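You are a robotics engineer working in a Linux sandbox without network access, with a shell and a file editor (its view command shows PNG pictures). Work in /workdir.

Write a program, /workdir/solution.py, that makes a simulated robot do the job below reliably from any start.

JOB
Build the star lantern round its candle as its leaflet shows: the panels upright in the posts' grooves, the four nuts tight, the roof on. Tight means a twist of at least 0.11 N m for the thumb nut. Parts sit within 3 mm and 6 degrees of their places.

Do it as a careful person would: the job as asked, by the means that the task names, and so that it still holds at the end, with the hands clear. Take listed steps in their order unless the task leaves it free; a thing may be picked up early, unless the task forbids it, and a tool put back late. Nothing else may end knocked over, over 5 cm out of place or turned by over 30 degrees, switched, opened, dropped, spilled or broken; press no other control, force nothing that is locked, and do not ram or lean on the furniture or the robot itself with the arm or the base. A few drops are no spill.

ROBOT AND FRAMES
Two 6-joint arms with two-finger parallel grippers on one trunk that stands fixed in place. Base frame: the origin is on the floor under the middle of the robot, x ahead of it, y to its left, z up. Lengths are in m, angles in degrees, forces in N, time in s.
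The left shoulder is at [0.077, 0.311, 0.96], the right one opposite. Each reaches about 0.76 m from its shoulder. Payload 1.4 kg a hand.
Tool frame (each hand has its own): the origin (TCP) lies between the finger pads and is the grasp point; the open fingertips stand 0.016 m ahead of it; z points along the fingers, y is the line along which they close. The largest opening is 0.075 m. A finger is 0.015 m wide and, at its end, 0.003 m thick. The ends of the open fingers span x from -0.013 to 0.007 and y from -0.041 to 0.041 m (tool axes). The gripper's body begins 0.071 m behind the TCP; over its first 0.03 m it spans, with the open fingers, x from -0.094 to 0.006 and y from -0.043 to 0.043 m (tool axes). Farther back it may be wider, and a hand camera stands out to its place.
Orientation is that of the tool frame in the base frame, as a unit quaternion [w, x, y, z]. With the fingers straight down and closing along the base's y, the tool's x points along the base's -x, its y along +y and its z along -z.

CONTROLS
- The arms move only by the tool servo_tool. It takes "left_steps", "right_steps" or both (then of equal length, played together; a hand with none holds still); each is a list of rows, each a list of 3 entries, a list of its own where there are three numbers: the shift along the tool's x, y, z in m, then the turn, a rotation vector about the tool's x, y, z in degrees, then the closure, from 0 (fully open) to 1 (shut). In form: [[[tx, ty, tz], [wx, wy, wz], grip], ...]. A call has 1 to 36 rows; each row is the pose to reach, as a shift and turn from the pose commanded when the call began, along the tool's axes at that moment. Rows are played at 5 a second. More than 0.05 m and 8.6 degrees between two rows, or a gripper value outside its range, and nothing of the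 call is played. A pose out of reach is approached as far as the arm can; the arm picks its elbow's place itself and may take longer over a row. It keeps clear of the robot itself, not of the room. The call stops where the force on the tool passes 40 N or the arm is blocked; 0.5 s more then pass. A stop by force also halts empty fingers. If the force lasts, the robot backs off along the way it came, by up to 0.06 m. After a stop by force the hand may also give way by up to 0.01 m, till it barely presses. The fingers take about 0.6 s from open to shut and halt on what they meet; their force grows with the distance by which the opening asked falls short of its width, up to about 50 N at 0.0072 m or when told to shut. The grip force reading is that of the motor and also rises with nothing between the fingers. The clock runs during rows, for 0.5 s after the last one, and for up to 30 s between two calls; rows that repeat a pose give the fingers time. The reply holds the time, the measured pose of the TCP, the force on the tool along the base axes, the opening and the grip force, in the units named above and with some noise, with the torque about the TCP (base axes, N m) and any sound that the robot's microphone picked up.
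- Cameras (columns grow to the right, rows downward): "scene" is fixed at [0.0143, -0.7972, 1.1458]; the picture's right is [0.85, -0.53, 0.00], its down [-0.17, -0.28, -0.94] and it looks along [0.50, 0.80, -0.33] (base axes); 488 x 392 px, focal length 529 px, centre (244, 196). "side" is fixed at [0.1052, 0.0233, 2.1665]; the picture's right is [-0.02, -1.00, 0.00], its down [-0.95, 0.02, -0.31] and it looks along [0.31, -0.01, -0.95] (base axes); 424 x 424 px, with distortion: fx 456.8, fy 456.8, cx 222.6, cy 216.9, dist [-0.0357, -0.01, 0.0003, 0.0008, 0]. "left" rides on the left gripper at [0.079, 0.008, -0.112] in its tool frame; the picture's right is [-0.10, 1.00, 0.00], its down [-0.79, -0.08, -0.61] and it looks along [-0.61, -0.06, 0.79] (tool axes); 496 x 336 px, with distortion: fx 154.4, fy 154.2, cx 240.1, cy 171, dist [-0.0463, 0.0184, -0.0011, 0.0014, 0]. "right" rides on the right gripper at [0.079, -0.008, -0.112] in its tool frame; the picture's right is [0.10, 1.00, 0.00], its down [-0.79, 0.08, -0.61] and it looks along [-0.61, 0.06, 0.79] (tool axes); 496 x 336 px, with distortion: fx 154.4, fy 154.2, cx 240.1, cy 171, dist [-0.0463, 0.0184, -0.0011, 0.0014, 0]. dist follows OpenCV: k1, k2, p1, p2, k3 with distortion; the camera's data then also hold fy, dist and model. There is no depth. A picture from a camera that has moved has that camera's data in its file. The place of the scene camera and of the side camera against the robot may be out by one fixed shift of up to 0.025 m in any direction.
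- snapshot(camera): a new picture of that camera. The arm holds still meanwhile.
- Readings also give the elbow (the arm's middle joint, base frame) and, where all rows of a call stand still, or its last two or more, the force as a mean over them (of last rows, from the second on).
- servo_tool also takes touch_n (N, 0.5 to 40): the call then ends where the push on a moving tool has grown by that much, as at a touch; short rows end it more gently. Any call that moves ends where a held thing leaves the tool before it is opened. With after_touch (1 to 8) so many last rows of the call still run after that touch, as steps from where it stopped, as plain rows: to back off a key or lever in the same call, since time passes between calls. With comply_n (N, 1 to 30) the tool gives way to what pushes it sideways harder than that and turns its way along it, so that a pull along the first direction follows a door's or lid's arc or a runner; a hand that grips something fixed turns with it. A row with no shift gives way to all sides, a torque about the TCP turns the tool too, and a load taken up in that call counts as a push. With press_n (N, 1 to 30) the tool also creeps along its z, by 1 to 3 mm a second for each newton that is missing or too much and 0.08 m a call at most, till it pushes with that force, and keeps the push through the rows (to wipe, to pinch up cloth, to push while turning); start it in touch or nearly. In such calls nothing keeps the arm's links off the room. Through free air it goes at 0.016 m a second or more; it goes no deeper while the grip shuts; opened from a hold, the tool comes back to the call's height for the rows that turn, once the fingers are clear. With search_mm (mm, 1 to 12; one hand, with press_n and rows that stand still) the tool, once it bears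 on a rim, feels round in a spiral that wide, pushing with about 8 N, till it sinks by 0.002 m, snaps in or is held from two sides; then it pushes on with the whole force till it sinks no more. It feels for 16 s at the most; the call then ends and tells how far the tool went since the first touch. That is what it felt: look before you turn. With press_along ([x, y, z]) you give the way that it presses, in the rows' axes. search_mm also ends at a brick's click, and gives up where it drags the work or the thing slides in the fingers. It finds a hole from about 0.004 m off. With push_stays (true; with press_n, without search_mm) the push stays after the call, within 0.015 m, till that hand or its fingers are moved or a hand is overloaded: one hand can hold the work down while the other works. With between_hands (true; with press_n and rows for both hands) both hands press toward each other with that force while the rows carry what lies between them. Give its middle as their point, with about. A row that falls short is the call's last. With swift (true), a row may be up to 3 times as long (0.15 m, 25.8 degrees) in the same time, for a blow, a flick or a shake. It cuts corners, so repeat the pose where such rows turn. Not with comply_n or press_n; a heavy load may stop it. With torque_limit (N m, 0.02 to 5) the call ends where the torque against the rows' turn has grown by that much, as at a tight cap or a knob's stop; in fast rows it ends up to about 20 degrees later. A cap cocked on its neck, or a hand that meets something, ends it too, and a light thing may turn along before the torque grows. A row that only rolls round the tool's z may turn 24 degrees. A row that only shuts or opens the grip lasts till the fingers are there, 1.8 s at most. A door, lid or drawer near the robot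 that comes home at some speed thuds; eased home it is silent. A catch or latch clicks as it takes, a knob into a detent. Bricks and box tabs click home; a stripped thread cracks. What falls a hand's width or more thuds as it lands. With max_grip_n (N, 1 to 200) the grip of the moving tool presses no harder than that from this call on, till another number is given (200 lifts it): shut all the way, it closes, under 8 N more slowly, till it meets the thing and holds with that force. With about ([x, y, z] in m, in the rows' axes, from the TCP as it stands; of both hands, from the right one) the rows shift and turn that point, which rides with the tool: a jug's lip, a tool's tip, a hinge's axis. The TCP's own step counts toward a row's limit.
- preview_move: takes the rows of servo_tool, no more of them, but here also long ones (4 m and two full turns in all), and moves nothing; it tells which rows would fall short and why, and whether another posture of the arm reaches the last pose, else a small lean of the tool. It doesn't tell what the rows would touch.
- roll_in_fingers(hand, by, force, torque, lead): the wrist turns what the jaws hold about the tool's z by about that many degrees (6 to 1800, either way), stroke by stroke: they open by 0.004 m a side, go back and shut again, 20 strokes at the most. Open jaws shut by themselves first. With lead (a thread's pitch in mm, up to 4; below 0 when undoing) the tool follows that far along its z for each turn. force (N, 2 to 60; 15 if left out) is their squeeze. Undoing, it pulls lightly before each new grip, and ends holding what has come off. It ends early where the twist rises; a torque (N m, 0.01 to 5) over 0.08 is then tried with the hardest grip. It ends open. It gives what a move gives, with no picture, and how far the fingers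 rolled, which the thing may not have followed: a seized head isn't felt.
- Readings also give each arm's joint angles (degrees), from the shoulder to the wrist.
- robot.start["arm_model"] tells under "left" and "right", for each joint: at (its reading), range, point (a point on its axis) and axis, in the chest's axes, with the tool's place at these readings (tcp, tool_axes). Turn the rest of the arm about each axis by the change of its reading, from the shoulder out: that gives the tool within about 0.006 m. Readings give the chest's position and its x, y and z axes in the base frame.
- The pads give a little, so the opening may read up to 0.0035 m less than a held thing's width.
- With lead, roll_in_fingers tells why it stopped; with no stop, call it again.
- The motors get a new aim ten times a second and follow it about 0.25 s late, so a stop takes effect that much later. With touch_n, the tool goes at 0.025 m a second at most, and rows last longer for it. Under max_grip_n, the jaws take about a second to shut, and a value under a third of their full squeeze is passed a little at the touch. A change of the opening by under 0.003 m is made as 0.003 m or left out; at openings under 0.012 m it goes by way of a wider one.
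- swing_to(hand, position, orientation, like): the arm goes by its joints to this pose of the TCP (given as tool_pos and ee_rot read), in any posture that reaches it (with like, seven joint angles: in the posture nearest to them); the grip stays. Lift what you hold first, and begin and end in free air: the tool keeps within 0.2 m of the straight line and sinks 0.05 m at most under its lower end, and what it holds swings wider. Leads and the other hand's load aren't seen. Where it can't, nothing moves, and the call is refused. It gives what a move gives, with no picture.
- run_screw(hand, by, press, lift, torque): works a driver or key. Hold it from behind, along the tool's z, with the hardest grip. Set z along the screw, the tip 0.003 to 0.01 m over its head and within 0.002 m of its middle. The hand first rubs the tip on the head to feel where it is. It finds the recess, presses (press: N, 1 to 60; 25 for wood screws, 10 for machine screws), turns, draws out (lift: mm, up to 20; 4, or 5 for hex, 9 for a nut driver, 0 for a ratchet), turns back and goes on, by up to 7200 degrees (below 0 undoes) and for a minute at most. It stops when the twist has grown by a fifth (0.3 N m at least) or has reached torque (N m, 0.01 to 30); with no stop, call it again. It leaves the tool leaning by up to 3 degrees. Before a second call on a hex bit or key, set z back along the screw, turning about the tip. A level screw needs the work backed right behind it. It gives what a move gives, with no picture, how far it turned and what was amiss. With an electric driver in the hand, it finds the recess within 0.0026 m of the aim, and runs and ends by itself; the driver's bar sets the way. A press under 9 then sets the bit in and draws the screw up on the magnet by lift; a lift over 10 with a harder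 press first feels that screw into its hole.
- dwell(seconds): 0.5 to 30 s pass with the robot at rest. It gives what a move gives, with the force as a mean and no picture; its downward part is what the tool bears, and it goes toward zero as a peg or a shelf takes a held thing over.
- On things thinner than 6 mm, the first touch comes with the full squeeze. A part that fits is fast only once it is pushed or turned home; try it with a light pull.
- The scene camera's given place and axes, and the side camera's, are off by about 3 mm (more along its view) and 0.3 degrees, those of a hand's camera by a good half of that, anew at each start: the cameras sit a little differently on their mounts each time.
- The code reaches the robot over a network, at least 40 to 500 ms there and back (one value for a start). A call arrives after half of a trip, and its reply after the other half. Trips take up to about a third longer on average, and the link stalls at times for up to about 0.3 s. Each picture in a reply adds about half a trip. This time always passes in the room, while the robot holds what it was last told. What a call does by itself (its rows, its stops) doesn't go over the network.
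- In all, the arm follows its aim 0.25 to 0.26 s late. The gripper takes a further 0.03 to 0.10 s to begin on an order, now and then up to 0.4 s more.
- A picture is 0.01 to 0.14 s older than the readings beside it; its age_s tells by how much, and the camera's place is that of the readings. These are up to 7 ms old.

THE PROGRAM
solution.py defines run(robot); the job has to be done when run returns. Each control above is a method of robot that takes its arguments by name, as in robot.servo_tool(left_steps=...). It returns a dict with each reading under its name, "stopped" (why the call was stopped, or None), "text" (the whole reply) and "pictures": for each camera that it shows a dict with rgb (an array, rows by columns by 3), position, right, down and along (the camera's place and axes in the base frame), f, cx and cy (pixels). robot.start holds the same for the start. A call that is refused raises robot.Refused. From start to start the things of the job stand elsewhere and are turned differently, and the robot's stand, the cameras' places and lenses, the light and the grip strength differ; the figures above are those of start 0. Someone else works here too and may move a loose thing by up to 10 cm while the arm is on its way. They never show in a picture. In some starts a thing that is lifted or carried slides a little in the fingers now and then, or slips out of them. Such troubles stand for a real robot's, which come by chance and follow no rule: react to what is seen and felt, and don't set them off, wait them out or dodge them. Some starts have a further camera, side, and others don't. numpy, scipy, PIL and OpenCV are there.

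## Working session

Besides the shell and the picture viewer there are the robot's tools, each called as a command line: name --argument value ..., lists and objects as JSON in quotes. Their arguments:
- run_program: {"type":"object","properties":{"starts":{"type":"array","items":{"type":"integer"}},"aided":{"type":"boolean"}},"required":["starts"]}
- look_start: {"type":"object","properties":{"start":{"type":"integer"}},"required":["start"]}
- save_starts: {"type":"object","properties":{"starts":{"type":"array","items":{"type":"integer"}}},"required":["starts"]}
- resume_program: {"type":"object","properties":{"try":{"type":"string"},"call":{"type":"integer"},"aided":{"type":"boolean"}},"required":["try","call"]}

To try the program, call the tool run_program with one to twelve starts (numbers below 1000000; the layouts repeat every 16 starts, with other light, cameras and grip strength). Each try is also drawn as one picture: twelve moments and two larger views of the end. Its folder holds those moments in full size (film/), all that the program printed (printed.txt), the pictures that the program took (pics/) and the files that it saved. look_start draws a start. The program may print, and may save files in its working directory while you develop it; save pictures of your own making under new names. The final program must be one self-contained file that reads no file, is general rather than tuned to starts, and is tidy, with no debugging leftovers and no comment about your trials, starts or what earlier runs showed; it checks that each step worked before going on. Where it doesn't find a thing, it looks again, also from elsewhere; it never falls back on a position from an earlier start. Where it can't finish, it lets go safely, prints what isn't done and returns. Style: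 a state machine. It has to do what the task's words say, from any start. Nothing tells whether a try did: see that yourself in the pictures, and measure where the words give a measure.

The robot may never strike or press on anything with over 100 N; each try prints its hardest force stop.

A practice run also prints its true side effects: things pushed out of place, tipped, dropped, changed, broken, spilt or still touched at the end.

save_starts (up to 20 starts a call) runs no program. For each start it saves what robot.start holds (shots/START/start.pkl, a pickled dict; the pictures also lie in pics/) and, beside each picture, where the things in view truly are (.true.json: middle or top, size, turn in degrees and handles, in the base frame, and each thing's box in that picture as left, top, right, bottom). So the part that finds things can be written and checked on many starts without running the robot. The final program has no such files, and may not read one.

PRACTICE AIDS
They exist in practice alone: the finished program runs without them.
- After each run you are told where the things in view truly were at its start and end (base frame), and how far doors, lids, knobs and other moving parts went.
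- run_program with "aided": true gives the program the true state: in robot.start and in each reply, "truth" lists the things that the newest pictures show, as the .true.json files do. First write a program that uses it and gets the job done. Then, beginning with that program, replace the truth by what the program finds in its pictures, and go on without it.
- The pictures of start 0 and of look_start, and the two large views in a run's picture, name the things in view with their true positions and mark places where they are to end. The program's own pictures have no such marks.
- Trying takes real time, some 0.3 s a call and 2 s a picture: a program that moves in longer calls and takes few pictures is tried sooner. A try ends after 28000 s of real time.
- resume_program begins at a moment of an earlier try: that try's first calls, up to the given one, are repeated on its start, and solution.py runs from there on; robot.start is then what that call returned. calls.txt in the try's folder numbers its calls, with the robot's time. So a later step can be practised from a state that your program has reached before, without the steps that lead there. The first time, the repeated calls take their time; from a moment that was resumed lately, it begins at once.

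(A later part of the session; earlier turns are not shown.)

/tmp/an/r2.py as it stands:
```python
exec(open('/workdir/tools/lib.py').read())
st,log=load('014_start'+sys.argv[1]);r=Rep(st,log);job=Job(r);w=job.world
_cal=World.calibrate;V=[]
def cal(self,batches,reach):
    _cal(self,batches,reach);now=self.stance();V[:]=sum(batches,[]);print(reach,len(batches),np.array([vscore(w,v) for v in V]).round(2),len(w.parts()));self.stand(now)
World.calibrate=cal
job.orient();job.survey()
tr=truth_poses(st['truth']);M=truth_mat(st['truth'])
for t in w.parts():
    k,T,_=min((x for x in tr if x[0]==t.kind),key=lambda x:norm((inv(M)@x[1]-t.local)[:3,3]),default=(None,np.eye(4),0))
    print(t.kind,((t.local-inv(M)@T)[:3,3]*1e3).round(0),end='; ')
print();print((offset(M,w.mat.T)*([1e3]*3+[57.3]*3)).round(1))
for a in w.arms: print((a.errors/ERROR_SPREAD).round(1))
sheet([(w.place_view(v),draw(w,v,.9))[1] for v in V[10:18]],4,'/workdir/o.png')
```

```bash
cd /workdir && head -c 29000 src/j_job.py
```

```text
# ---------------------------------------------------------------- the job

STEPS = ("cup", "candle", "post", "panel", "frame", "nut", "roof")
SQUEEZE = {"base": 200, "cup": 15, "candle": 15, "post": 25, "panel": 25, "frame": 40, "nut": 15, "roof": 20}
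PRESS_SPOTS = {"candle": [(11, 0, 40)], "panel": [(0, 0, 80)], "roof": [(0, 0, 44)],
               "frame": [(x, y, FRAME_HEIGHT) for x, y in circle(ROD, n=4)]}
NUT_TRAVEL = SEATING["nut"][0] - (FRAME_FLOOR + FRAME_HEIGHT) * MM
NUT_GRIP = tool_pose((0, 0, 18 * MM), 0, 0) @ pose((MM, 0, 0))
TABLE_WINDOW = np.array([(-0.212, -0.56), (0.18, 0.56)])
MOST_SETBACKS, MOST_PLANS = 8, 10

# How a part may creep or slide between the pads, and how it may be pushed about where it lies.
CREEP = np.r_[np.array([1, 0.05, 1]) * MM, np.array([0.1, 2, 0.05]) * DEG]
SLIDE = np.r_[np.array([5, 0.1, 5]) * MM, np.array([0.3, 8, 0.2]) * DEG]

# The right arm's first looks: a point on the mat in mm, the tool's tilt, side lean and roll, the camera's height.
FIRST_LOOKS = ((-130, -110, 0, 0, 0, 0.97), (-120, -330, -5, 0, 0, 0.96), (-20, -330, 15, 0, 80, 0.97),
               (40, -260, 20, 0, 0, 0.96), (-20, -200, 15, 0, -80, 0.96), (40, -40, 20, 0, 0, 0.96),
               (-60, -20, 10, 15, 50, 0.95), (-100, -200, 10, -15, -40, 0.95))
SEARCH_SPOTS = np.array([(x, y) for y in (440, -440, 260, -260, 90, -90) for x in (90, -110)]) * MM


def landmarks(shape, T):
    return apply(T, shape.tips[::max(len(shape.tips) // 8, 1)])


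class Job:
    """The state machine. Each state is a method that returns the name of the next one."""

    def __init__(self, robot):
        self.world = World(robot.start)
        self.rig = Rig(robot, self.world)
        self.thing = self.move = self.site = None
        self.setbacks, self.pressed = collections.Counter(), set()
        self.in_the_way, self.quitting = [], False

    def step(self, state):
        """Runs one state. A setback leads to recover, and too many of them to the end."""
        try:
            return getattr(self, state)()
        except (Trouble, self.rig.robot.Refused) as trouble:
            print(f"setback in {state}: {trouble}")
        if self.quitting:
            return {"finish": None, "let_go": "finish"}.get(state, "let_go")
        self.setbacks[self.thing] += 1
        self.quitting = self.setbacks[self.thing] > MOST_SETBACKS
        return "survey" if state == "survey" and not self.quitting else "recover"

    # ---- moving about and looking

    def park(self, arm, busy=()):
        """Takes an arm up and back; and aside, as far as it takes to keep clear of the posed shapes in busy."""
        for aside in (-5, 20, 40, 60, 80):
            q = PARKED + np.array([arm.side * aside, -0.3 * max(aside, 0), 0, 0, 0, 0]) * DEG
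            if (all(gap_between(*body, *part, 0.05) >= 0.05 for body in busy for part in arm.bodies(q))
                    and self.rig.travel(arm, q)):
                return
        raise Trouble(f"the {arm.name} arm finds no way back")

    def reach(self, arm, T, later=()):
        """Takes an arm to a pose. The other one gives way, also for the poses that come later."""
        other, qs = self.world.other(arm), [self.rig.posture(arm, each) for each in (T, *later)]
        busy = [body for q in qs for body in arm.bodies(q)]
        near = any(gap_between(*body, *part, 0.04) < 0.04 for body in busy for part in other.bodies())
        if near or not self.rig.travel(arm, qs[0]):
            self.park(other, busy + arm.bodies(np.r_[qs[0][0], PARKED[1:]]))
            if not self.rig.travel(arm, qs[0]):
                raise Trouble("there is no free way")

    def gaze(self, arm, points, before=(), busy=(), distance=0.16):
        """Turns an arm's camera to the points, and tells whether it could."""
        qs = itertools.islice(viewpoints(self.world, arm, points, before, busy, distance), 5)
        return any(self.rig.travel(arm, q) for q in qs)

    def views_of(self, points, count, distance):
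        """Pictures of the points from so many sides, taken by the nearer empty hand."""
        middle, views = np.mean(points, axis=0), []
        arm = min(self.world.arms, key=lambda arm: norm(arm.shoulder[:3, 3] - middle) + bool(arm.width))
        other = self.world.other(arm)
        if min(shape.distance(apply(inv(T), points)).min() for shape, T in other.bodies()) < 0.13:
            self.park(other)
        for _ in range(count):
            if self.gaze(arm, points, [view.eye for view in views], distance=distance):
                views += self.rig.look(arm)
            else:
                self.park(other)
        return views

    def confirm(self, thing, views):
        """Makes sure that a part is where it was, or near there."""
        edges, tones = self.world.follow(thing, views, PUSH)
        if edges + tones < 0.6:
            self.world.lose(thing)
            raise Trouble(f"the {thing.kind} is not where it was")

    def watch(self, *eyes):
        """Looks, and follows the held part if it has slid in the fingers."""
        views = self.rig.look(*eyes)
        self.world.follow(self.thing, views, SLIDE)
        return views

    def seek(self, thing):
        """Looks for a missing part round where it was last seen, then all over the table."""
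        world, spots, views, before = self.world, list(SEARCH_SPOTS), [], thing.last_seen
        if before is not None:
            place = apply(before, thing.shape.centre)[:2]
            spots = [np.clip(place, *TABLE_WINDOW)] + sorted(spots, key=lambda spot: norm(spot - place))
        thing.searches += 1
        world.veils = [block_shape((-215, -560, -9), (180, 560, thing.shape.high[2] / MM), 200)]
        try:
            for spot in spots:
                points = apply(world.mat.T, np.c_[spot + np.array(circle(0.05, n=6)), np.full(6, 0.02)])
                views = views[-6:] + self.views_of(points, 2 if views else 3, 0.19)
                window = np.clip([spot - 0.15, spot + 0.15], *TABLE_WINDOW)
                Finder(world, views).find([thing], *window, max(1.0 - 0.1 * thing.searches, 0.7))
                if thing.known:
                    break
            else:
                raise Trouble(f"a {thing.kind} is nowhere to be seen")
        finally:
            world.veils = []
        if thing is world.base and before is not None:
            quarters = np.round(wrap(yaw_of(before) - yaw_of(thing.local)) / (np.pi / 2))
            thing.local = thing.local @ pose(R=rot_z(quarters * np.pi / 2))

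    def sight_in_seat(self, views, lowest, highest):
        """Looks for the part between two heights over its seat, and tells whether it is there."""
        world, thing, goal = self.world, self.thing, self.move.goal
        poses = [shifted(goal.T, UP * high) for high in np.arange(lowest, highest, 1.5 * MM)]
        merits = [merit(views, thing.shape, T, world.screens(thing)) for T in poses]
        best = max(range(len(poses)), key=lambda k: merits[k][0] * (1 if k else 1.1))
        if merits[best][1] < 0.12 or sum(merits[best][1:]) < 0.65:
            return False
        world.put(thing, poses[best], spread(0.7, 2, 1, 1.5))
        world.hand_over(thing, goal.carrier)
        thing.seat = goal.seat
        world.observe(views, 3)
        return True

    # ---- states: finding and choosing

    def orient(self):
        """Finds the mat in the first pictures, or else from where the hands park."""
        world, rig, pictures = self.world, self.rig, self.rig.robot.start["pictures"]
        views = [world.view(pictures[arm.name], arm) for arm in world.arms]
        views += [View(picture) for name, picture in pictures.items() if name not in HANDS]
        for swing in (0, 15, -15, None):
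            T = find_mat(views)
            if T is not None:
                world.put(world.mat, T, MAT_DOUBT)
                return "survey"
            for arm in world.arms * (swing is not None):
                rig.play(arm, rig.glide(arm, arm.q, PARKED + np.array([swing, 0, 0, -25, 0, 0]) * DEG))
                views.append(rig.snap(arm))
        print("not done: everything, since the mat is nowhere to be seen")
        return None

    def survey(self):
        """Looks over the mat with both hands, learns the arms' errors, and finds the parts."""
        world, rig = self.world, self.rig
        views = [rig.snap(arm) for arm in world.arms]
        self.park(world.arms[0])
        for arm in world.arms[::-1]:
            for x, y, tilt, side, roll, height in FIRST_LOOKS:
                point = apply(world.mat.T, np.array([x, -arm.side * y, 0]) * MM)
                heading = np.arctan2(*(point - arm.shoulder[:3, 3])[1::-1])
                for more in range(0, 40, 5):
                    R = (rot_z(heading) @ rot_y(np.pi - (tilt + more) * DEG)
                         @ rot_x(-arm.side * side * DEG) @ rot_z(-arm.side * roll * DEG))
                    ray, mount = R @ [-0.3, 0, 0.95], R @ arm.mount[:3, 3]
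                    q = arm.solve(pose(point - (point[2] - mount[2] - height) / ray[2] * ray - mount, R))
                    if not np.isnan(q[0]) and Space(world, arm).gap(q, 0.03) > 0.029 and rig.travel(arm, q):
                        views.append(rig.snap(arm))
                        break
            self.park(arm)
        world.fit_mounts(views)
        world.calibrate(views, 40)
        large = ("panel", "frame", "roof", "base")
        for kinds in (large, ("post", "candle", "cup", "nut") + large):
            for kind in kinds:
                missing = [thing for thing in world.things if thing.kind == kind and not thing.known]
                if missing:
                    Finder(world, views[2:]).find(missing, *TABLE_WINDOW, 0.9)
            world.calibrate(views, 6)
        return "choose"

    def choose(self):
        """Picks the next part: first what it takes to get the base within reach, then by the leaflet."""
        world, self.move = self.world, None
        undone = [thing for thing in world.things[1:] if thing is not world.base and not thing.done]
        if self.quitting or not undone:
            return "finish"
        for self.thing in [world.base] + undone:
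            if self.thing.local is None and (self.thing is world.base or not self.thing.searches):
                return "search"
        self.site, self.in_the_way = None, []
        if not any(post.done for post in world.parts("post")) and world.base.plans < 3:
            self.site, self.in_the_way = work_spot(world)
        if self.site:
            self.thing = (self.in_the_way + [world.base])[0]
        else:
            kind = min((thing.kind for thing in undone), key=STEPS.index)
            self.thing = min((thing for thing in undone if thing.kind == kind), key=lambda thing: (
                not thing.known, thing.known and norm(thing.middle - world.arms[0].shoulder[:3, 3]) + self.setbacks[thing] // 2))
        return "inspect" if self.thing.known else "search"

    def search(self):
        self.seek(self.thing)
        return "choose"

    def inspect(self):
        """Looks at the part from two sides, and settles how it lies."""
        world, thing = self.world, self.thing
        views = self.views_of(landmarks(thing.shape, thing.T), 2, 0.14)
        if thing.kind in ("post", "cup", "nut"):
            world.lose(thing)
            middle = apply(thing.last_seen, thing.shape.centre)[:2]
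            Finder(world, views).find([thing], middle - 0.02, middle + 0.02, 0.7)
            if not thing.known:
                raise Trouble(f"the {thing.kind} is not where it was")
        else:
            self.confirm(thing, views)
        return "plan"

    def plan(self):
        """Plans the way to a seat or, failing that, to a place from where there may be one."""
        world, thing = self.world, self.thing
        thing.plans += 1
        if thing.plans > MOST_PLANS:
            self.quitting = True
            return "finish"
        if thing is world.base:
            choices = [[Goal(world.mat, self.site.local @ pose(R=rot_z(k * np.pi / 2))) for k in range(4)]]
        else:
            turns = [rest for rest, _ in RESTS[thing.kind][thing.kind == "panel":]]
            if thing.kind in LEANS and tilt_of(thing.T) > 45 * DEG:
                turns.insert(1, rot_x(LEANS[thing.kind] * DEG))
            choices = itertools.chain([] if thing in self.in_the_way else [seats(world, thing.kind)],
                                      (rests(world, thing, R, (self.site or world.base).local) for R in turns))
        for goals in choices:
            self.move = plan_move(world, thing, goals) if goals else None
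            if self.move:
                return "take"
        raise Trouble(f"no way to move the {thing.kind}")

    # ---- states: moving a part

    def take(self):
        world, rig, move = self.world, self.rig, self.move
        arm, thing = move.arm, move.thing
        T = thing.T @ move.taken
        rig.fingers(arm, move.opening)
        self.reach(arm, shifted(T, -T[:3, 2] * BACK), [T])
        self.confirm(thing, rig.look(arm))
        if norm(thing.middle - apply(move.source.T, thing.shape.centre)) > 5 * MM:
            return "choose"
        move.begun = True
        if move.opening - move.width < 8 * MM:
            self.steer(arm, lambda: thing.T @ move.taken @ pose((0, 0, -0.018)), 0.6 * MM)
        self.steer(arm, lambda: thing.T @ move.taken, 1.5 * MM)
        rig.grip(arm, SQUEEZE[thing.kind])
        if abs(arm.width - move.width) > min(4 * MM, 0.6 * move.width):
            raise Trouble(f"the {thing.kind} is not in the fingers")
        world.hand_over(thing, arm)
        pinch = apply(thing.local, apply(move.held, move.pinch))
        turn = rot_log(move.held[:3, :3].T @ thing.local[:3, :3].T) * [1, 0, move.width < 0.05]
        thing.local = pose(pinch * [1, 0, 1], rot_exp(turn)) @ shifted(thing.local, -pinch)
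        world.forget(thing.states, np.zeros(6))
        world.loosen(thing, np.r_[np.array([1, 0.3, 1]) * MM, np.array([0.3, 3, 0.2 if move.width < 0.05 else 2]) * DEG], pinch)
        lifted = shifted(arm.tool(), UP * move.lift)
        rig.line(arm, shifted(lifted, 4 * MM * UP), step=4 * MM)
        for _ in range(3):
            rig.line(arm, lifted, UPRIGHT)
            rig.weigh(arm, 0.8)
            if arm.tool()[2, 3] > lifted[2, 3] - 3 * MM:
                self.watch(arm)
                return "carry"
        rig.line(arm, shifted(lifted, -UP * move.lift))
        world.lose(thing)
        raise Trouble(f"the {thing.kind} does not come up")

    def steer(self, arm, target, tolerance):
        """Brings the empty hand, by sight, to a pose that follows what it sees."""
        for _ in range(3):
            self.rig.line(arm, target(), GENTLE)
            self.rig.look(arm)
            if (np.abs((inv(target()) @ arm.tool())[:3, 3]) < [1.5 * MM, tolerance, 1.5 * MM]).all():
                return

    def holding(self, high):
        """The tool's pose that has the part by so much over its goal."""
        return shifted(self.move.goal.T, UP * high) @ inv(self.thing.local)

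    def height(self):
        return (self.thing.T - self.move.goal.T)[2, 3]

    def slid_too_far(self):
        """Whether the part has slid so far in the fingers that they would be in its way into the seat."""
        move = self.move
        slide = offset(inv(move.held), self.thing.local)
        if move.goal.seat is None or (norm(slide[:3]) < 4 * MM and norm(slide[3:]) < 6 * DEG):
            return False
        move.held = inv(self.thing.local)
        return np.isinf(move.rate_placing(Space(self.world, move.arm, [self.thing], alone=True)))

    def carry(self):
        move = self.move
        if self.slid_too_far():
            move.turn_back()
        self.reach(move.arm, self.holding(move.rise), [self.holding(move.stop)])
        return "align" if move.entry else "put"

    def put(self):
        """Sets the part down on the mat."""
        self.watch(self.move.arm)
        self.rig.line(self.move.arm, self.holding(-1 * MM), GENTLE, 3 * MM)
        return "release"

    def observers(self):
        """Brings the free hand's camera to the mouth of the seat. Returns the arms that see it."""
        move, other = self.move, self.world.other(self.move.arm)
        foot = move.thing.shape.tips[move.thing.shape.tips[:, 2] < 2 * MM]
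        points = apply(shifted(move.goal.T, UP * (move.entry + 4 * MM)), foot[::max(len(foot) // 6, 1)])
        busy = [body for high in (move.entry + 4 * MM, move.stop, move.rise)
                for body in move.arm.bodies(self.rig.posture(move.arm, self.holding(high)))]
        own = (self.holding(move.entry) @ move.arm.eye())[:3, 3]
        return [move.arm] + [other] * self.gaze(other, points, [own], busy, 0.14)

    def align(self):
        """Steers the part to just over the mouth of its seat, by sight."""
        world, rig, move = self.world, self.rig, self.move
        arm, thing, high = move.arm, move.thing, move.entry + 4 * MM
        move.eyes = self.observers()
        world.loosen(thing, CREEP, move.pinch)
        views = self.watch(*move.eyes)
        if move.goal.seat is not None and not any(panel.done for panel in world.parts("panel")):
            self.confirm(world.base, views)
        if self.slid_too_far():
            move.turn_back()
            return "carry"
        if move.rise > move.entry + 30 * MM:
            rig.line(arm, self.holding(move.entry + 20 * MM), step=7 * MM)
            self.watch(*move.eyes)
        shake, tolerance = FULL, (0.6 if thing.kind in ("panel", "nut", "frame") else 0.9) * MM
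        for attempt in range(6):
            T = self.holding(high)
            if shake is UPRIGHT:
                q = np.where(UPRIGHT > 0, rig.posture(arm, T), rig.commanded(arm))
                T = arm.tool(q + arm.errors[PLAY] * LASTING)
            rig.line(arm, T, shake)
            rig.weigh(arm, 1 / (attempt + 2))
            self.watch(*move.eyes)
            miss = offset(shifted(move.goal.T, UP * high), thing.T)
            ahead, aside = (rot_z(-arm.q[0]) @ miss[:3])[:2]
            shake = UPRIGHT if abs(aside) < 0.8 * tolerance and norm(miss[3:]) < 0.8 * DEG else FULL
            if shake is UPRIGHT and np.hypot(ahead, aside) < tolerance * (1 + attempt / 4):
                break
        if norm(miss[:2]) > 2.5 * MM:
            raise Trouble(f"the {thing.kind} does not come to rest over its seat")
        return "thread" if thing.kind == "nut" else "insert"

    def sink(self, low, radii, slack):
        """Lets the part down to a height over its seat: straight, or in circles of the radii in mm."""
        rig, arm = self.rig, self.move.arm
        for attempt, radius in enumerate(radii):
            high, seated = self.height(), self.holding(0)
            if radius is None:
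                rig.line(arm, shifted(seated, UP * low), GENTLE, 4 * MM, fade=low < 0)
            elif radius == 0:
                rig.line(arm, shifted(rig.aimed(arm), UP * (low - high)), UPRIGHT)
            else:
                if high - (rig.aimed(arm) - seated)[2, 3] > 2 * MM:
                    rig.line(arm, shifted(seated, UP * (high + 3 * MM)))
                rig.stir(arm, shifted(seated, UP * max(low, high - 9 * MM)), radius * MM)
            if attempt in (1, len(radii) - 1) and self.height() > max(low, 0) + slack:
                self.watch(*self.move.eyes)
            if self.height() < max(low, 0) + slack:
                return
        raise Trouble(f"the {self.thing.kind} does not go in")

    def insert(self):
        """Slides the part into its seat, and makes sure by the depth that it went in."""
        world, move, kind = self.world, self.move, self.thing.kind
        if move.entry > 10 * MM:
            self.sink(move.entry - 6 * MM, (0, 0.8, 1.2, 1.6, 2.2) if kind == "panel" else (1.0, 1.5, 2.2), 3.3 * MM)
            last = max(move.stop, 7 * MM)
            for low in np.linspace(move.entry - 6 * MM, last, int(max(move.entry - last - 7 * MM, 0) / 0.035 + 1.99))[1:]:
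                self.sink(low, (None, 1.2), 7 * MM)
        if not move.stop:
            self.sink(-2.5 * MM, (1.2, 1.6, 2.2, 1.6) if kind in ("post", "cup", "roof") else (None, 1.2, 2.0), 1.5 * MM)
        world.loosen(world.base, spread(1, 1, 0, 0))
        world.loosen(self.thing, CREEP, move.pinch)
        self.watch(*move.eyes)
        return "release"

    def open_hand(self):
        move = self.move
        if self.thing.held:
            self.world.hand_over(self.thing, move.goal.carrier)
        if move.arm.width:
            move.arm.droop, move.arm.width = np.zeros(6), 0.0
            self.rig.play(move.arm, [move.arm.q])
        self.rig.fingers(move.arm, move.parting)
        self.rig.steady(move.arm)

    def release(self):
        """Lets go and draws back. A panel that was held by its edges slides down the last part of its grooves."""
        world, rig, move = self.world, self.rig, self.move
        arm, thing = move.arm, move.thing
        self.open_hand()
        thing.seat = move.goal.seat
        world.loosen(thing, spread(1, 2, 1, 2))
        rig.line(arm, shifted(rig.aimed(arm), move.retreat), step=7 * MM)
        if move.stop:
            world.lose(thing)
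        views = rig.look(*world.arms)
        if move.stop and not self.sight_in_seat(views, 0, move.stop + 8 * MM):
            raise Trouble(f"the {thing.kind} is not in its seat")
        return "choose" if thing.seat is None else "check"

    def check(self):
        """Judges by the last look whether the part has come home."""
        thing, goal = self.thing, self.move.goal
        if thing.kind == "nut" and not thing.done:
            return "screw"
        miss = offset(goal.T, thing.T)
        if thing.kind == "nut" or (norm(miss[:2]) < 3 * MM and miss[2] < 2.2 * MM and tilt_of(thing.T) < 5 * DEG):
            thing.done = True
            return "choose"
        if thing.kind in PRESS_SPOTS and self.move not in self.pressed:
            return "press"
        thing.seat = None
        self.world.hand_over(thing, self.world.mat)
        self.move = None
        raise Trouble(f"the {thing.kind} has not come home")

    def press(self):
        """Pushes a part that stands too high down with the tips of the shut fingers."""
        world, rig, thing = self.world, self.rig, self.thing
        self.pressed.add(self.move)
        depth = max(self.height(), 0)
        point = max(apply(thing.T, np.array(PRESS_SPOTS[thing.kind]) * MM), key=lambda point: point[2])
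        found = plan_press(world, thing, point, depth)
        if found:
            arm, T = found
            rig.fingers(arm, 0)
            self.reach(arm, shifted(T, 0.025 * UP), [T])
            self.steer(arm, lambda: shifted(T, 5 * MM * UP), 1.5 * MM)
            rig.line(arm, shifted(T, -UP * (depth + 6 * MM)), GENTLE, 3 * MM)
            rig.line(arm, shifted(T, 0.04 * UP), step=7 * MM)
            world.lose(thing)
            if not self.sight_in_seat(rig.look(*world.arms), 0, depth + 5 * MM):
                raise Trouble(f"the {thing.kind} is not in its seat")
        return "check"

    # ---- states: the nuts

    def round_nut(self, high, held):
        """The tool's poses round the rod, by the hand's roll from its middle; a growing roll does the nut up."""
        T = shifted(self.move.goal.T, UP * high)
        heading = np.arctan2(*(T[:3, 3] - self.move.arm.shoulder[:3, 3])[1::-1])
        middle = yaw_of(tool_pose(T[:3, 3], heading, 0) @ inv(T @ held))
        return lambda roll: T @ pose(R=rot_z(middle - roll)) @ held

    def roll_on(self, path):
        return yaw_of(path(0) @ inv(self.rig.aimed(self.move.arm)))

    def free_rolls(self, path):
        """The ranges of roll over which the hand can follow a path round the rod, widest first."""
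        arm, space = self.move.arm, Space(self.world, self.move.arm, [self.thing], alone=True)

        def free(roll):
            q = arm.solve(path(roll))
            return strain(q) < TURNING_STRAIN and space.gaps(arm.bodies(q, self.move.parting), 3 * MM).min() > MM

        runs = [list(run) for fine, run in itertools.groupby(np.arange(-132, 133, 6) * DEG, free) if fine]
        runs = [(run[0], run[-1]) for run in sorted(runs, key=len, reverse=True) if run[-1] - run[0] > 40 * DEG]
        if not runs:
            raise Trouble("there is no room to turn the nut")
        return runs

    def thread(self):
        """Sets the nut on the rod's tip and gives it its first turn."""
        world, rig, move = self.world, self.rig, self.move
        arm, nut = move.arm, move.thing
        rig.stir(arm, self.holding(-2.5 * MM), 1.0 * MM)
        self.watch(*move.eyes)
        self.park(world.other(arm))
        path = self.round_nut(-3 * MM, inv(nut.local))
        now = self.roll_on(path)
        last = max([last for first, last in self.free_rolls(path) if first < now + 15 * DEG], default=now)
        if last - now < 40 * DEG:
            raise Trouble("there is no room to start the nut")
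        rig.turn(arm, path, now, last, 12 * DEG)
        self.open_hand()
        nut.seat = move.goal.seat
        move.held, move.parting = NUT_GRIP, move.opened(5 * MM)
        rig.fingers(arm, move.parting)
        move.strokes = 0
        return "screw"

    def come_round_nut(self):
        """Takes the open hand back to the start of a stroke, and looks. Returns the stroke's path and its ends."""
        world, rig, move = self.world, self.rig, self.move
        arm, nut = move.arm, move.thing

        def path():
            return self.round_nut(1 * MM - NUT_TRAVEL, move.held)

        (first, last), now = self.free_rolls(path())[0], self.roll_on(path())
        if norm((path()(now) - arm.tool())[:3, 3]) < 0.015 and first - 15 * DEG < now < last + 15 * DEG:
            rig.turn(arm, path(), now, first, 22 * DEG)
        else:
            rig.fingers(arm, move.parting)
            self.reach(arm, shifted(path()(first), 0.03 * UP), [path()(roll) for roll in np.linspace(first, last, 5)])
            rig.look(arm)
            rig.line(arm, path()(first), GENTLE)
        world.loosen(world.base, spread(1.5, 1.5, 0, 0))
        nut.local = shifted(move.goal.local, UP * self.height())
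        world.forget(nut.states, spread(0.3, 0, 1, 0.5))
        views = rig.look(arm)
        world.follow(world.base, views, PUSH)
        if sum(merit(views, nut.shape, nut.T, world.screens(nut))[1:]) < 0.45:
            raise Trouble("the nut is not on its rod")
        if norm((path()(first) - arm.tool())[:2, 3]) > 2 * MM:
            rig.line(arm, path()(first), GENTLE)
        return path(), first, last

    def screw(self):
        """One stroke with a light grip, which slips before the lantern would turn along."""
        rig, move = self.rig, self.move
        path, first, last = self.come_round_nut()
        if self.height() < 0.8 * MM - NUT_TRAVEL and move.strokes_down > 1:
            return "tighten"
        move.strokes_down += self.height() < 0.8 * MM - NUT_TRAVEL
        move.strokes += 1
        if move.strokes > 45:
            raise Trouble("the nut does not run down")
        rig.grip(move.arm, 9)
        with contextlib.suppress(Stopped):
            rig.turn(move.arm, path, first, last, 14 * DEG, torque_limit=0.08)
        self.open_hand()
        return "screw"

    def tighten(self):
        self.thing.done = True
        return "release"

    # ---- states: setbacks and the end

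    def recover(self):
        """Gets clear after a setback, and finds out how things stand."""
        world, rig, move, thing = self.world, self.rig, self.move, self.thing
        world.loosen(world.mat, spread(2, 0.4, 0, 0))
        if move and thing.known and thing.seat is None and not thing.held:
            thing.shunned.append((thing.T @ move.taken)[:3, :3])
        if move is None or not move.begun:
            return "choose"
        arm = move.arm
        if world.base.known and thing is not world.base:
            world.loosen(world.base, spread(2, 2, 0, 0))
        if thing.held and arm.holds:
            if not world.base.known:
                self.seek(world.base)
            elif norm((thing.T - move.goal.T)[:2, 3]) < 0.015 and self.height() < move.rise:
                rig.line(arm, shifted(arm.tool(), UP * (move.rise - self.height())), GENTLE, fade=False)
            world.loosen(thing, 2 * CREEP, move.pinch)
            self.watch(arm)
            if self.quitting or self.setbacks[thing] % 3 == 0:
                move.turn_back()
            return "carry"
        at_seat = move.goal.seat is not None and world.base.known and norm((move.goal.T @ move.held - arm.tool())[:2, 3]) < 0.03
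        world.lose(thing)
        self.move = None
        arm.droop, arm.width = np.zeros(6), 0.0
        rig.play(arm, [arm.q])
        rig.fingers(arm, move.parting if at_seat else move.opening)
        back = shifted(arm.tool(), move.retreat if at_seat else -BACK * arm.tool()[:3, 2])
        if not np.isnan(arm.solve(back)[0]):
            rig.line(arm, back, 
```

```bash
cd /workdir && tail -c 1700 src/j_job.py; cat exp/dev.py exp/r2.py exp/tap.py exp/pk.py mk.sh; cat tools/fake.py tools/fdev.py
```

```text
ol()[:3, 2])
        if not np.isnan(arm.solve(back)[0]):
            rig.line(arm, back, step=7 * MM)
        if at_seat:
            self.move = move
            views = self.views_of(landmarks(thing.shape, move.goal.T), 2, 0.14)
            if self.sight_in_seat(views, -NUT_TRAVEL * (thing.kind == "nut"), move.entry + 2 * MM):
                return "check"
        return "choose"

    def let_go(self):
        """Lets a part that cannot be put back down on whatever lies under it."""
        for arm in self.world.arms:
            for thing in [thing for thing in self.world.parts() if thing.carrier is arm]:
                drop = apply(thing.T, thing.shape.tips)[:, 2].min() - self.world.mat.T[2, 3]
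                with contextlib.suppress(Trouble):
                    self.rig.line(arm, shifted(arm.tool(), -UP * drop), touch_n=5)
                self.world.hand_over(thing, self.world.mat)
            if arm.width:
                self.rig.fingers(arm, min(arm.width + 0.012, 0.075))
                self.rig.line(arm, shifted(arm.tool(), 0.04 * UP))
        return "finish"

    def finish(self):
        """Tells what is not done, and takes the hands away."""
        undone = collections.Counter(thing.kind for thing in self.world.things[2:] if not thing.done)
        print("not done: " + ", ".join(f"{undone[kind]} {kind}" for kind in STEPS if undone[kind]) if undone
              else "the lantern is built")
        self.quitting = True
        for arm in self.world.arms:
            with contextlib.suppress(Trouble):
                self.park(arm)
        return None


def run(robot):
    job, state = Job(robot), "orient"
    while state:
        state = job.step(state)


import os as _os, traceback as _tb
_sc=np.array([1e3]*3+[57.3]*3)
_KIND={'lantern base':'base','candle cup':'cup','battery candle':'candle','grooved post':'post','star panel':'panel','top frame':'frame','lantern roof':'roof','thumb nut':'nut'}
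_J=[None];_merit=merit
_START=int(_os.getcwd().split('start')[-1].split('_')[0].split('/')[0]) if 'start' in _os.getcwd() else -1
def _f(a,d=1): return '['+' '.join(f'{x:.{d}f}' for x in np.ravel(a))+']'
def _wrap(cls,name,after):
    f=getattr(cls,name)
    def g(self,*a,**k):
        r=f(self,*a,**k);after(self,r,*a,**k);return r
    setattr(cls,name,g)
_poses=open('poses.pkl','wb')
def _true(robot,t):
    L=[x for x in robot.last.get('truth') or [] if _KIND.get(x['name'])==t.kind]
    if not L: return ''
    x=min(L,key=lambda x:norm(x['centre']-t.middle))
    return f' T:{t.kind}{_f(np.array(x["centre"])*1e3,0)} yaw{x["yaw"]} tilt{x["tilt"]} z{x["foot_top_z"]}' if norm(x['centre']-t.middle)<.04 else f' T:{t.kind}?'
def _looked(rig,views,*arms):
    j=_J[0];t=j.thing;w=j.world;o=f'   look#{rig.robot.n} {"".join(a.name[0] for a in arms)}'
    if t is not None and t.known:
        m=j.move
        if m and m.thing is t and m.goal.carrier.known:
            if t.carrier is m.arm: o+=' goal'+_f(offset(m.goal.T,t.T)*_sc)+' in'+_f(offset(inv(m.held),t.local)*_sc)+f' gap{m.arm.opening*1e3:.1f}'
            elif j.state=='take': o+=' grasp'+_f(offset(np.eye(4),inv(t.T@m.taken)@m.arm.tool())*_sc)
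            else: o+=' goal'+_f(offset(m.goal.T,t.T)*_sc)
        o+=' m'+_f(_merit(views,t.shape,t.T,w.screens(t))[1:],2)+_true(rig.robot,t)
        if j.state in('screw','tighten','thread') and w.base.known: o+=f' base{_f(w.base.T[:2,3]*1e3)} {np.degrees(yaw_of(w.base.T)):.1f}'
    print(o)
    for k,v in enumerate(views):
        _pickle.dump((rig.robot.n-len(views)+k+1,v.arm.name,v.T,[(x.kind,x.T) for x in w.things if x.known],[(a.frames(),a.opening) for a in w.arms],j.state,w.things.index(t) if t else None,[x.known for x in w.things]),_poses);_poses.flush()
_wrap(Rig,'look',_looked)
def drive(robot,job,state,until=lambda j,s:False):
    _J[0]=job;t0=_time.time();last=None
    while state and not until(job,state):
        job.state=state
        if state in('choose','take','carry','insert','release','tighten','thread','recover') or (state=='screw' and last!=state):
            job.calls=robot.n;save((job,state),f's{robot.n:04d}.pkl')
        t=job.thing;o=f'#{robot.n} t={robot.last["t"]:.0f} r={_time.time()-t0:.0f} cpu={_time.process_time():.0f} {state} {t.kind if t else ""}';last=state
        if state=='take':
            m=job.move;P=t.T@m.taken;Q=m.goal.T@m.held
            o+=f' {m.arm.name} seat={m.goal.seat} at{_f(t.middle*1e3,0)} tilt{np.degrees(tilt_of(t.T)):.0f} yaw{np.degrees(yaw_of(t.local)):.0f} tool {np.degrees(np.arccos(min(-P[2,2],1))):.0f}/{np.degrees(np.arccos(min(-Q[2,2],1))):.0f} slant{np.degrees(norm(offset(m.taken,m.held)[3:])):.0f} open{m.opening*1e3:.0f} stop{m.stop*1e3:.0f}'
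        print(o)
        try: state=job.step(state)
        except Exception: print('CRASH',_tb.format_exc()[-1200:]);break
    job.calls=robot.n;save((job,state),f's{robot.n:04d}.pkl');print('end',robot.n,state)
def begin(robot):
    robot=Tap(robot)
    if robot.start['t']<0.01: return robot,Job(robot),'orient'
    run,call=open('/workdir/resume.txt').read().split()
    job,state=restore(f'/workdir/runs/{run}/s{int(call):04d}.pkl',robot);robot.n=int(call);open('first.txt','w').write(call)
    return robot,job,state
def _moved(rig,r,arm,T,*a,**k):
    j=_J[0]
    if j.state in('insert','thread') and j.move.thing.carrier is arm: print(f'   move#{rig.robot.n} {_f([x*1e3 if np.ndim(x)==0 else x[0] for x in a[:1]])} {_f(offset(j.move.goal.T,j.move.thing.T)[:3]*1e3)} aim{_f(offset(rig.aimed(arm),arm.tool())[:3]*1e3)} F{_f(rig.robot.last[arm.name+"_contact_force"],0)}')
_wrap(Rig,'line',_moved);_wrap(Rig,'stir',_moved)
_seats=seats;ALLOW={}
def seats(world,kind): return [g for g in _seats(world,kind) if g.seat in ALLOW.get(kind,range(4))]
def _say(job,tag):
    arm=job.move.arm;r=job.rig.robot.last;lag=offset(arm.aim,read_pose(r,arm.name))*_sc
    print(f'     {tag}#{job.rig.robot.n} stop={r["stopped"]} M{_f(r[arm.name+"_moment"],2)} F{_f(r[arm.name+"_contact_force"],0)} roll{np.degrees(arm.q[5]):.1f} lag{_f(lag)} gap{arm.opening*1e3:.1f} grip{r[arm.name+"_grip_force"]}')
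def _round(job):
    global merit
    f=merit;merit=lambda *a:(lambda m:(m[0],m[1]+.5,m[2]))(f(*a))
    try: return job.come_round_nut()
    finally: merit=f
def lab(job):
    rig,move=job.rig,job.move;arm=move.arm;R=rig.robot;mode=job.modes.pop(0) if job.modes else 'own';stops=0;H=[]
    for stroke in range(26 if mode!='rif' else 7):
        path,first,last=_round(job);H.append(job.height());print(f'  {mode} stroke {stroke} h={job.height()*1e3:.2f} range {np.degrees(first):.0f} {np.degrees(last):.0f}')
        if stops>=2 or (len(H)>9 and H[-9]-H[-1]<.4*MM) or H[-1]<-NUT_TRAVEL-4*MM: break
        if mode=='rif':
            rig.turn(arm,path,first,max(first,(first+last)/2-30*DEG),22*DEG)
            try: r=rig.note(R.roll_in_fingers(hand=arm.name,by=900,force=15,torque=0.16,lead=0.7));print('     TEXT',r['text'].replace('\n',' | ')[:900]);print('     keys',[k for k in r if k not in R.start]);stops+=bool(r['stopped'])
            except R.Refused as e: print('REFUSED',e);mode='own';continue
            arm.aim,arm.adrift=read_pose(r,arm.name),True;job.world.moved(arm);_say(job,'rif');rig.steady(arm);_say(job,'steady');rig.fingers(arm,move.parting)
        else:
            rig.grip(arm,12);_say(job,'grip')
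            try: rig.turn(arm,path,first,last,14*DEG,torque_limit=0.08)
            except Stopped: stops+=1;print('     TEXT',R.last['text'].replace('\n',' | ')[:500])
            _say(job,'turn');job.open_hand()
    if mode!='rif':
        path,first,last=_round(job);rig.grip(arm,200);_say(job,'hard');a=first
        try:
            if mode=='lim':
                for lim in (.12,.18):
                    try: rig.play(arm,[rig.posture(arm,path(a+k*2.5*DEG)) for k in range(1,37)],torque_limit=lim)
                    except Stopped: print('     TEXT',R.last['text'].replace('\n',' | ')[:500])
                    _say(job,f'lim{lim}');rig.note(R.dwell(seconds=1));_say(job,'dwell');rig.look(arm);job.open_hand();path,a,last=_round(job);rig.grip(arm,200);_say(job,'hard')
            else:
                for k in range(22):
                    rig.play(arm,[rig.posture(arm,path(a+min(i,3)*DEG)) for i in range(1,7)]);a+=3*DEG;_say(job,f'fine{k}')
                    if k%4==3: job.world.loosen(job.world.base,spread(3,3,0,0));rig.look(arm)
                    if abs(R.last[arm.name+'_moment'][2])>.6: break
        except Stopped as e: print('stopped',e)
        job.open_hand();_round(job)
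    job.thing.done=True
    return 'release'
Job.screw=lab
PLANS={44:('A',['own','rif']),40:('A',['rif','own']),34:('A',['own']),
       32:('B',['own','rif']),39:('B',['rif','lim']),43:('B',['lim','rif']),45:('B',['rif','own']),47:('B',['own','lim']),
       41:('C',[]),38:('C',[]),35:('C',[]),37:('C',[])}
def run(robot):
    robot,job,state=begin(robot);group,job.modes=PLANS[_START];n=len(job.modes);t0=_time.time();print(_START,group,job.modes)
    global STEPS
    if group=='A': STEPS=('nut','cup','candle','post','panel','frame','roof')
    if group=='B': ALLOW.update(post=(0,2),nut=(0,2))
    def until(j,s):
        w=j.world
        if s=='choose':
            def of(k): return [t for t in w.things if t.kind==k]
            def skip(k,keep):
                if sum(t.done and t.seat is not None for t in of(k))>=keep:
                    for t in of(k): t.done=True
            skip('nut',n)
            if group=='A': skip('frame',0);skip('roof',0);skip('panel',0);skip('post',1)
            else:
                if _START not in(35,): skip('cup',0)
                skip('candle',0)
                if group=='B': skip('post',2);skip('panel',0)
        return _time.time()-t0>5400 and s in('choose','recover')
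    drive(robot,job,state,until)


import pickle as _pickle, builtins as _b, time as _time
class Tap:
    def __init__(s,robot):
        s._r=robot; s.start=robot.start; s.Refused=robot.Refused; s._f=open('log.pkl','wb'); s.n=0
        _pickle.dump(dict(robot.start),s._f); s.last=dict(robot.start); s.truth=robot.start.get('truth')
    def __getattr__(s,name):
        def f(**k):
            r=getattr(s._r,name)(**k); s.n+=1; s.last.update(r)
            _pickle.dump((name,k,dict(r)),s._f); s._f.flush(); return r
        return f
_out=open('out.txt','w')
def print(*a): _b.print(*a,file=_out,flush=True)
np.set_printoptions(precision=3,suppress=True,linewidth=170)


import pickle as _pickle, io as _io
class _P(_pickle.Pickler):
    def persistent_id(s,o):
        g=globals()
        if isinstance(o,type) and g.get(o.__name__) is o and not o.__module__.startswith(('scipy','numpy')): return ('c',o.__name__)
        if isinstance(o,Shape):
            for k,v in SHAPES.items():
                if v is o: return ('s',k)
            for k,v in g.items():
                if v is o: return ('c',k)
        if type(o).__name__=='Tap': return ('r',0)
    def reducer_override(s,o):
        if type(o).__name__=='View':
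            return (type(o).__new__,(type(o),),{k:v for k,v in o.__dict__.items() if k not in('image','chances','screens')}) if 0 else (_view,({k:v for k,v in o.__dict__.items() if k not in('image','chances','screens')},))
        return NotImplemented
class _view:
    def __new__(c,d):
        v=View.__new__(View);v.__dict__.update(d);v.image=v.rgb.astype(np.float32);v.chances=tone_chances(v.rgb);v.screens=[];return v
class _U(_pickle.Unpickler):
    robot=None
    def persistent_load(s,p): return {'c':lambda:globals()[p[1]],'s':lambda:SHAPES[p[1]],'r':lambda:s.robot}[p[0]]()
def save(o,f): _P(open(f,'wb'),4).dump(o)
def restore(f,robot=None):
    u=_U(open(f,'rb'));u.robot=robot;return u.load()
#!/bin/sh
cd /workdir; cat src/[a-y]_*.py exp/pk.py exp/tap.py exp/dev.py exp/$1.py > solution.py; python -m py_compile solution.py
# fake.py faultrate layouts... : kinematic dry run of the state machine, perception stubbed
exec(open('/workdir/tools/p1.py').read().split("def do(")[0])
import traceback,builtins,resource
V=int(os.environ.get('V',0));O=[]
def print(*a): O.append('{'+' '.join(map(str,a))+'}')
class Refused(Exception): pass
class Fake:
    Refused=Refused
    def __init__(s,st,rate,seed):
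        s.start=st;s.r=dict(st);s.aim={h:read_pose(st,h) for h in HANDS};s.t=0;s.rate=rate;s.rng=np.random.default_rng(seed);s.empty=False;s.n=0;s.lies={}
    def reply(s,stop=None):
        r=dict(s.r);r['stopped']=stop
        for h in HANDS:
            x,y,z,w=Rotation.from_matrix(s.aim[h][:3,:3]).as_quat();r[h+'_tool_pos']=s.aim[h][:3,3];r[h+'_ee_rot']=[w,x,y,z]
        return r
    def swing_to(s,hand,position,orientation,like):
        assert len(like)==7;json.dumps([position,orientation,like]);w,x,y,z=orientation;s.aim[hand]=pose(position,Rotation.from_quat([x,y,z,w]).as_matrix());return s.reply()
    def roll_in_fingers(s,hand,**k): s.r[hand+'_finger_gap']=.025;r=s.reply();r['text']='';return r
    def dwell(s,**k): return s.reply()
    def snapshot(s,camera): s.t+=.7;s.n+=1;return {'pictures':{camera:None}}
    def servo_tool(s,swift=False,**k):
        h=[h for h in HANDS if h+'_steps' in k][0];rows=k[h+'_steps'];json.dumps(k);assert 0<len(rows)<=36;s.t+=.2*len(rows)+.7;s.n+=1
        P=[np.eye(4)]+[pose(r[0],rot_exp(np.array(r[1])*DEG)) for r in rows];m=3 if swift else 1
        for a,b in zip(P,P[1:]):
            d=offset(a,b);assert norm(d[:3])<.05*m and norm(d[3:])<8.6*DEG*m,('row too long',d)
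        arm=s.job.world.arms[HANDS.index(h)];q=joint_angles(arm.shoulder,s.aim[h]@np.array(P))
        if not((q>LIMITS[:,0]-2*DEG)&(q<LIMITS[:,1]+2*DEG)).all(): O.append('{LIMIT}')
        s.aim[h]=s.aim[h]@P[-1];g=rows[-1][2];assert 0<=g<=1;mv=s.job.move;key=h+'_finger_gap'
        if g<1: s.r[key]=.075*(1-g)
        elif 'max_grip_n' in k: s.r[key]=mv.width-.0005
        elif not arm.width: s.r[key]=0
        if s.rng.random()<s.rate and s.state not in('survey','finish'):
            t=s.job.thing
            if arm.width and t.held and t.kind!='base' and s.rng.random()<.7:
                s.r[key]=0;O.append('SLIP');w=s.job.world;rest=RESTS[t.kind][s.rng.integers(t.kind=='panel',len(RESTS[t.kind]))][0]
                for _ in range(999):
                    T=w.dropped(t.kind,rot_z(s.rng.uniform(0,6.3))@rest,np.clip(apply(inv(w.mat.T),t.middle)[:2]+s.rng.normal(0,.07,2),(-.16,-.36),(.08,.36)))
                    if T[2,3]<.05 and Space(w,arm,alone=True).gaps([(t.shape,w.mat.T@shifted(T,UP*.006))],.005).min()>.004 and w.ground(apply(T,t.shape.tips)).max()<=0: break
                s.lies[t]=T;O.append(f'tilt{np.degrees(tilt_of(T)):.0f}')
                return s.reply('slip')
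            O.append('STOP');return s.reply('stop')
        return s.reply()
class FV:
    def __init__(s,arm): s.eye=(arm.tool()@arm.eye())[:3,3];s.arm=arm
World.view=lambda w,p,arm:FV(arm)
def observe(w,views,widest=40):
    if R.state=='screw' and R.job.thing.known and not R.job.thing.held:
        t=R.job.thing;t.local[2,3]=max(t.local[2,3]-.002,.107)
World.observe=observe;World.follow=lambda *a:(.5,.8)
def merit(views,shape,T,screens): return (0,0,0) if R.job.thing in R.lies else (100-T[2,3]*10,.5,.8)
def find(f,things,low,high,needed):
    t=things[0];T=R.lies.pop(t,t.last_seen)
    if T is not None: f.world.put(t,f.mat@T,FLAT)
Finder.find=find
rate=float(sys.argv[1])
for s in map(int,sys.argv[2:]):
    t0=time.time();O.clear();st=pickle.load(open(f'/workdir/shots/{s%16}/start.pkl','rb'));R=Fake(st,rate,s);job=R.job=Job(R);w=job.world=job.rig.world=world_of(s%16)
    for a in w.arms: a.aim=R.aim[a.name]=link_frames(a.shoulder,a.q)[-1];a.mount=inv(read_pose(st,a.name))@camera_pose(st['pictures'][a.name])
    n=[t for t in w.things if not t.known]
    for t in n:
        for x,y in itertools.product((-100,-60,-140,0),(-200,-150,-250,200,-300,-100,0)):
            T=w.mat.T@pose((x*MM,y*MM,0))
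            if all(gap_between(t.shape,T,o.shape,o.T,.03)>=.03 for o in w.parts()): w.put(t,T,FLAT);break
    state='choose'
    try:
        while state:
            R.state=state;m=job.move
            if state=='take':
                P=m.thing.T@m.taken;Q=m.goal.T@m.held;sl=np.degrees(norm(offset(m.taken,m.held)[3:]))
                O.append(f'{m.thing.kind[:4]}{"~" if m.goal.seat is None else m.goal.seat}{m.arm.name[0].upper()}({np.degrees(np.arccos(min(-P[2,2],1))):.0f}/{np.degrees(np.arccos(min(-Q[2,2],1))):.0f})'+(f's{sl:.0f}' if sl>1 else '')+(f'E{m.stop*1e3:.0f}' if m.stop else ''))
            if V: O.append(state)
            old=state;n0=sum(job.setbacks.values());b=_io.BytesIO();r=job.rig.robot;job.rig.robot=None;_P(b,4).dump((job,state));job.rig.robot=r
            state=job.step(state)
            if sum(job.setbacks.values())>n0 and ('no ' in O[-1] or 'reach' in O[-1]):
                open(f'/tmp/fk{s}_{n0}.pkl','wb').write(b.getvalue());O.append(f'[{n0}]')
                if os.environ.get('Q'): break
            if old=='thread' and state=='screw': a,b=job.free_rolls(job.round_nut(MM-NUT_TRAVEL,job.move.held))[0];O.append(f'<{np.degrees(b-a):.0f}>')
            if old=='release' and m.thing is w.base: O.append(f'@{w.base.T[0,3]*1e3:.0f},{w.base.T[1,3]*1e3:.0f},{np.degrees(wrap(yaw_of(w.base.T),np.pi/2)):.0f}')
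    except Exception: O.append(traceback.format_exc()[-1100:])
    builtins.print(s,*O,f'| t={R.t:.0f} n={R.n} cpu={time.time()-t0:.0f} mem={resource.getrusage(0).ru_maxrss>>10}',flush=True)
# fdev.py rN start : dry run of the dev build on the fake robot
import sys,os
rn,num=sys.argv[1],int(sys.argv[2]);os.makedirs(f'/tmp/x_start{num}',exist_ok=True);os.chdir(f'/tmp/x_start{num}')
exec(open('/workdir/tools/fake.py').read().split("rate=float(")[0])
for _g in('tap','dev',rn): exec(compile(open(f'/workdir/exp/{_g}.py').read(),_g,'exec'))
st=pickle.load(open(f'/workdir/shots/{num%16}/start.pkl','rb'));R=Fake(st,0,0)
def begin(robot):
    robot=Tap(robot);job=R.job=Job(robot);w=job.world=job.rig.world=world_of(num%16)
    for a in w.arms: a.aim=R.aim[a.name]=link_frames(a.shoulder,a.q)[-1];a.mount=inv(read_pose(st,a.name))@camera_pose(st['pictures'][a.name])
    for t in [t for t in w.things if not t.known]: w.put(t,w.mat.T@pose((-.1,-.2,0)),FLAT)
    return robot,job,'choose'
Fake.state=property(lambda s:s.job.state);FV.T=np.eye(4)
run(R)
```

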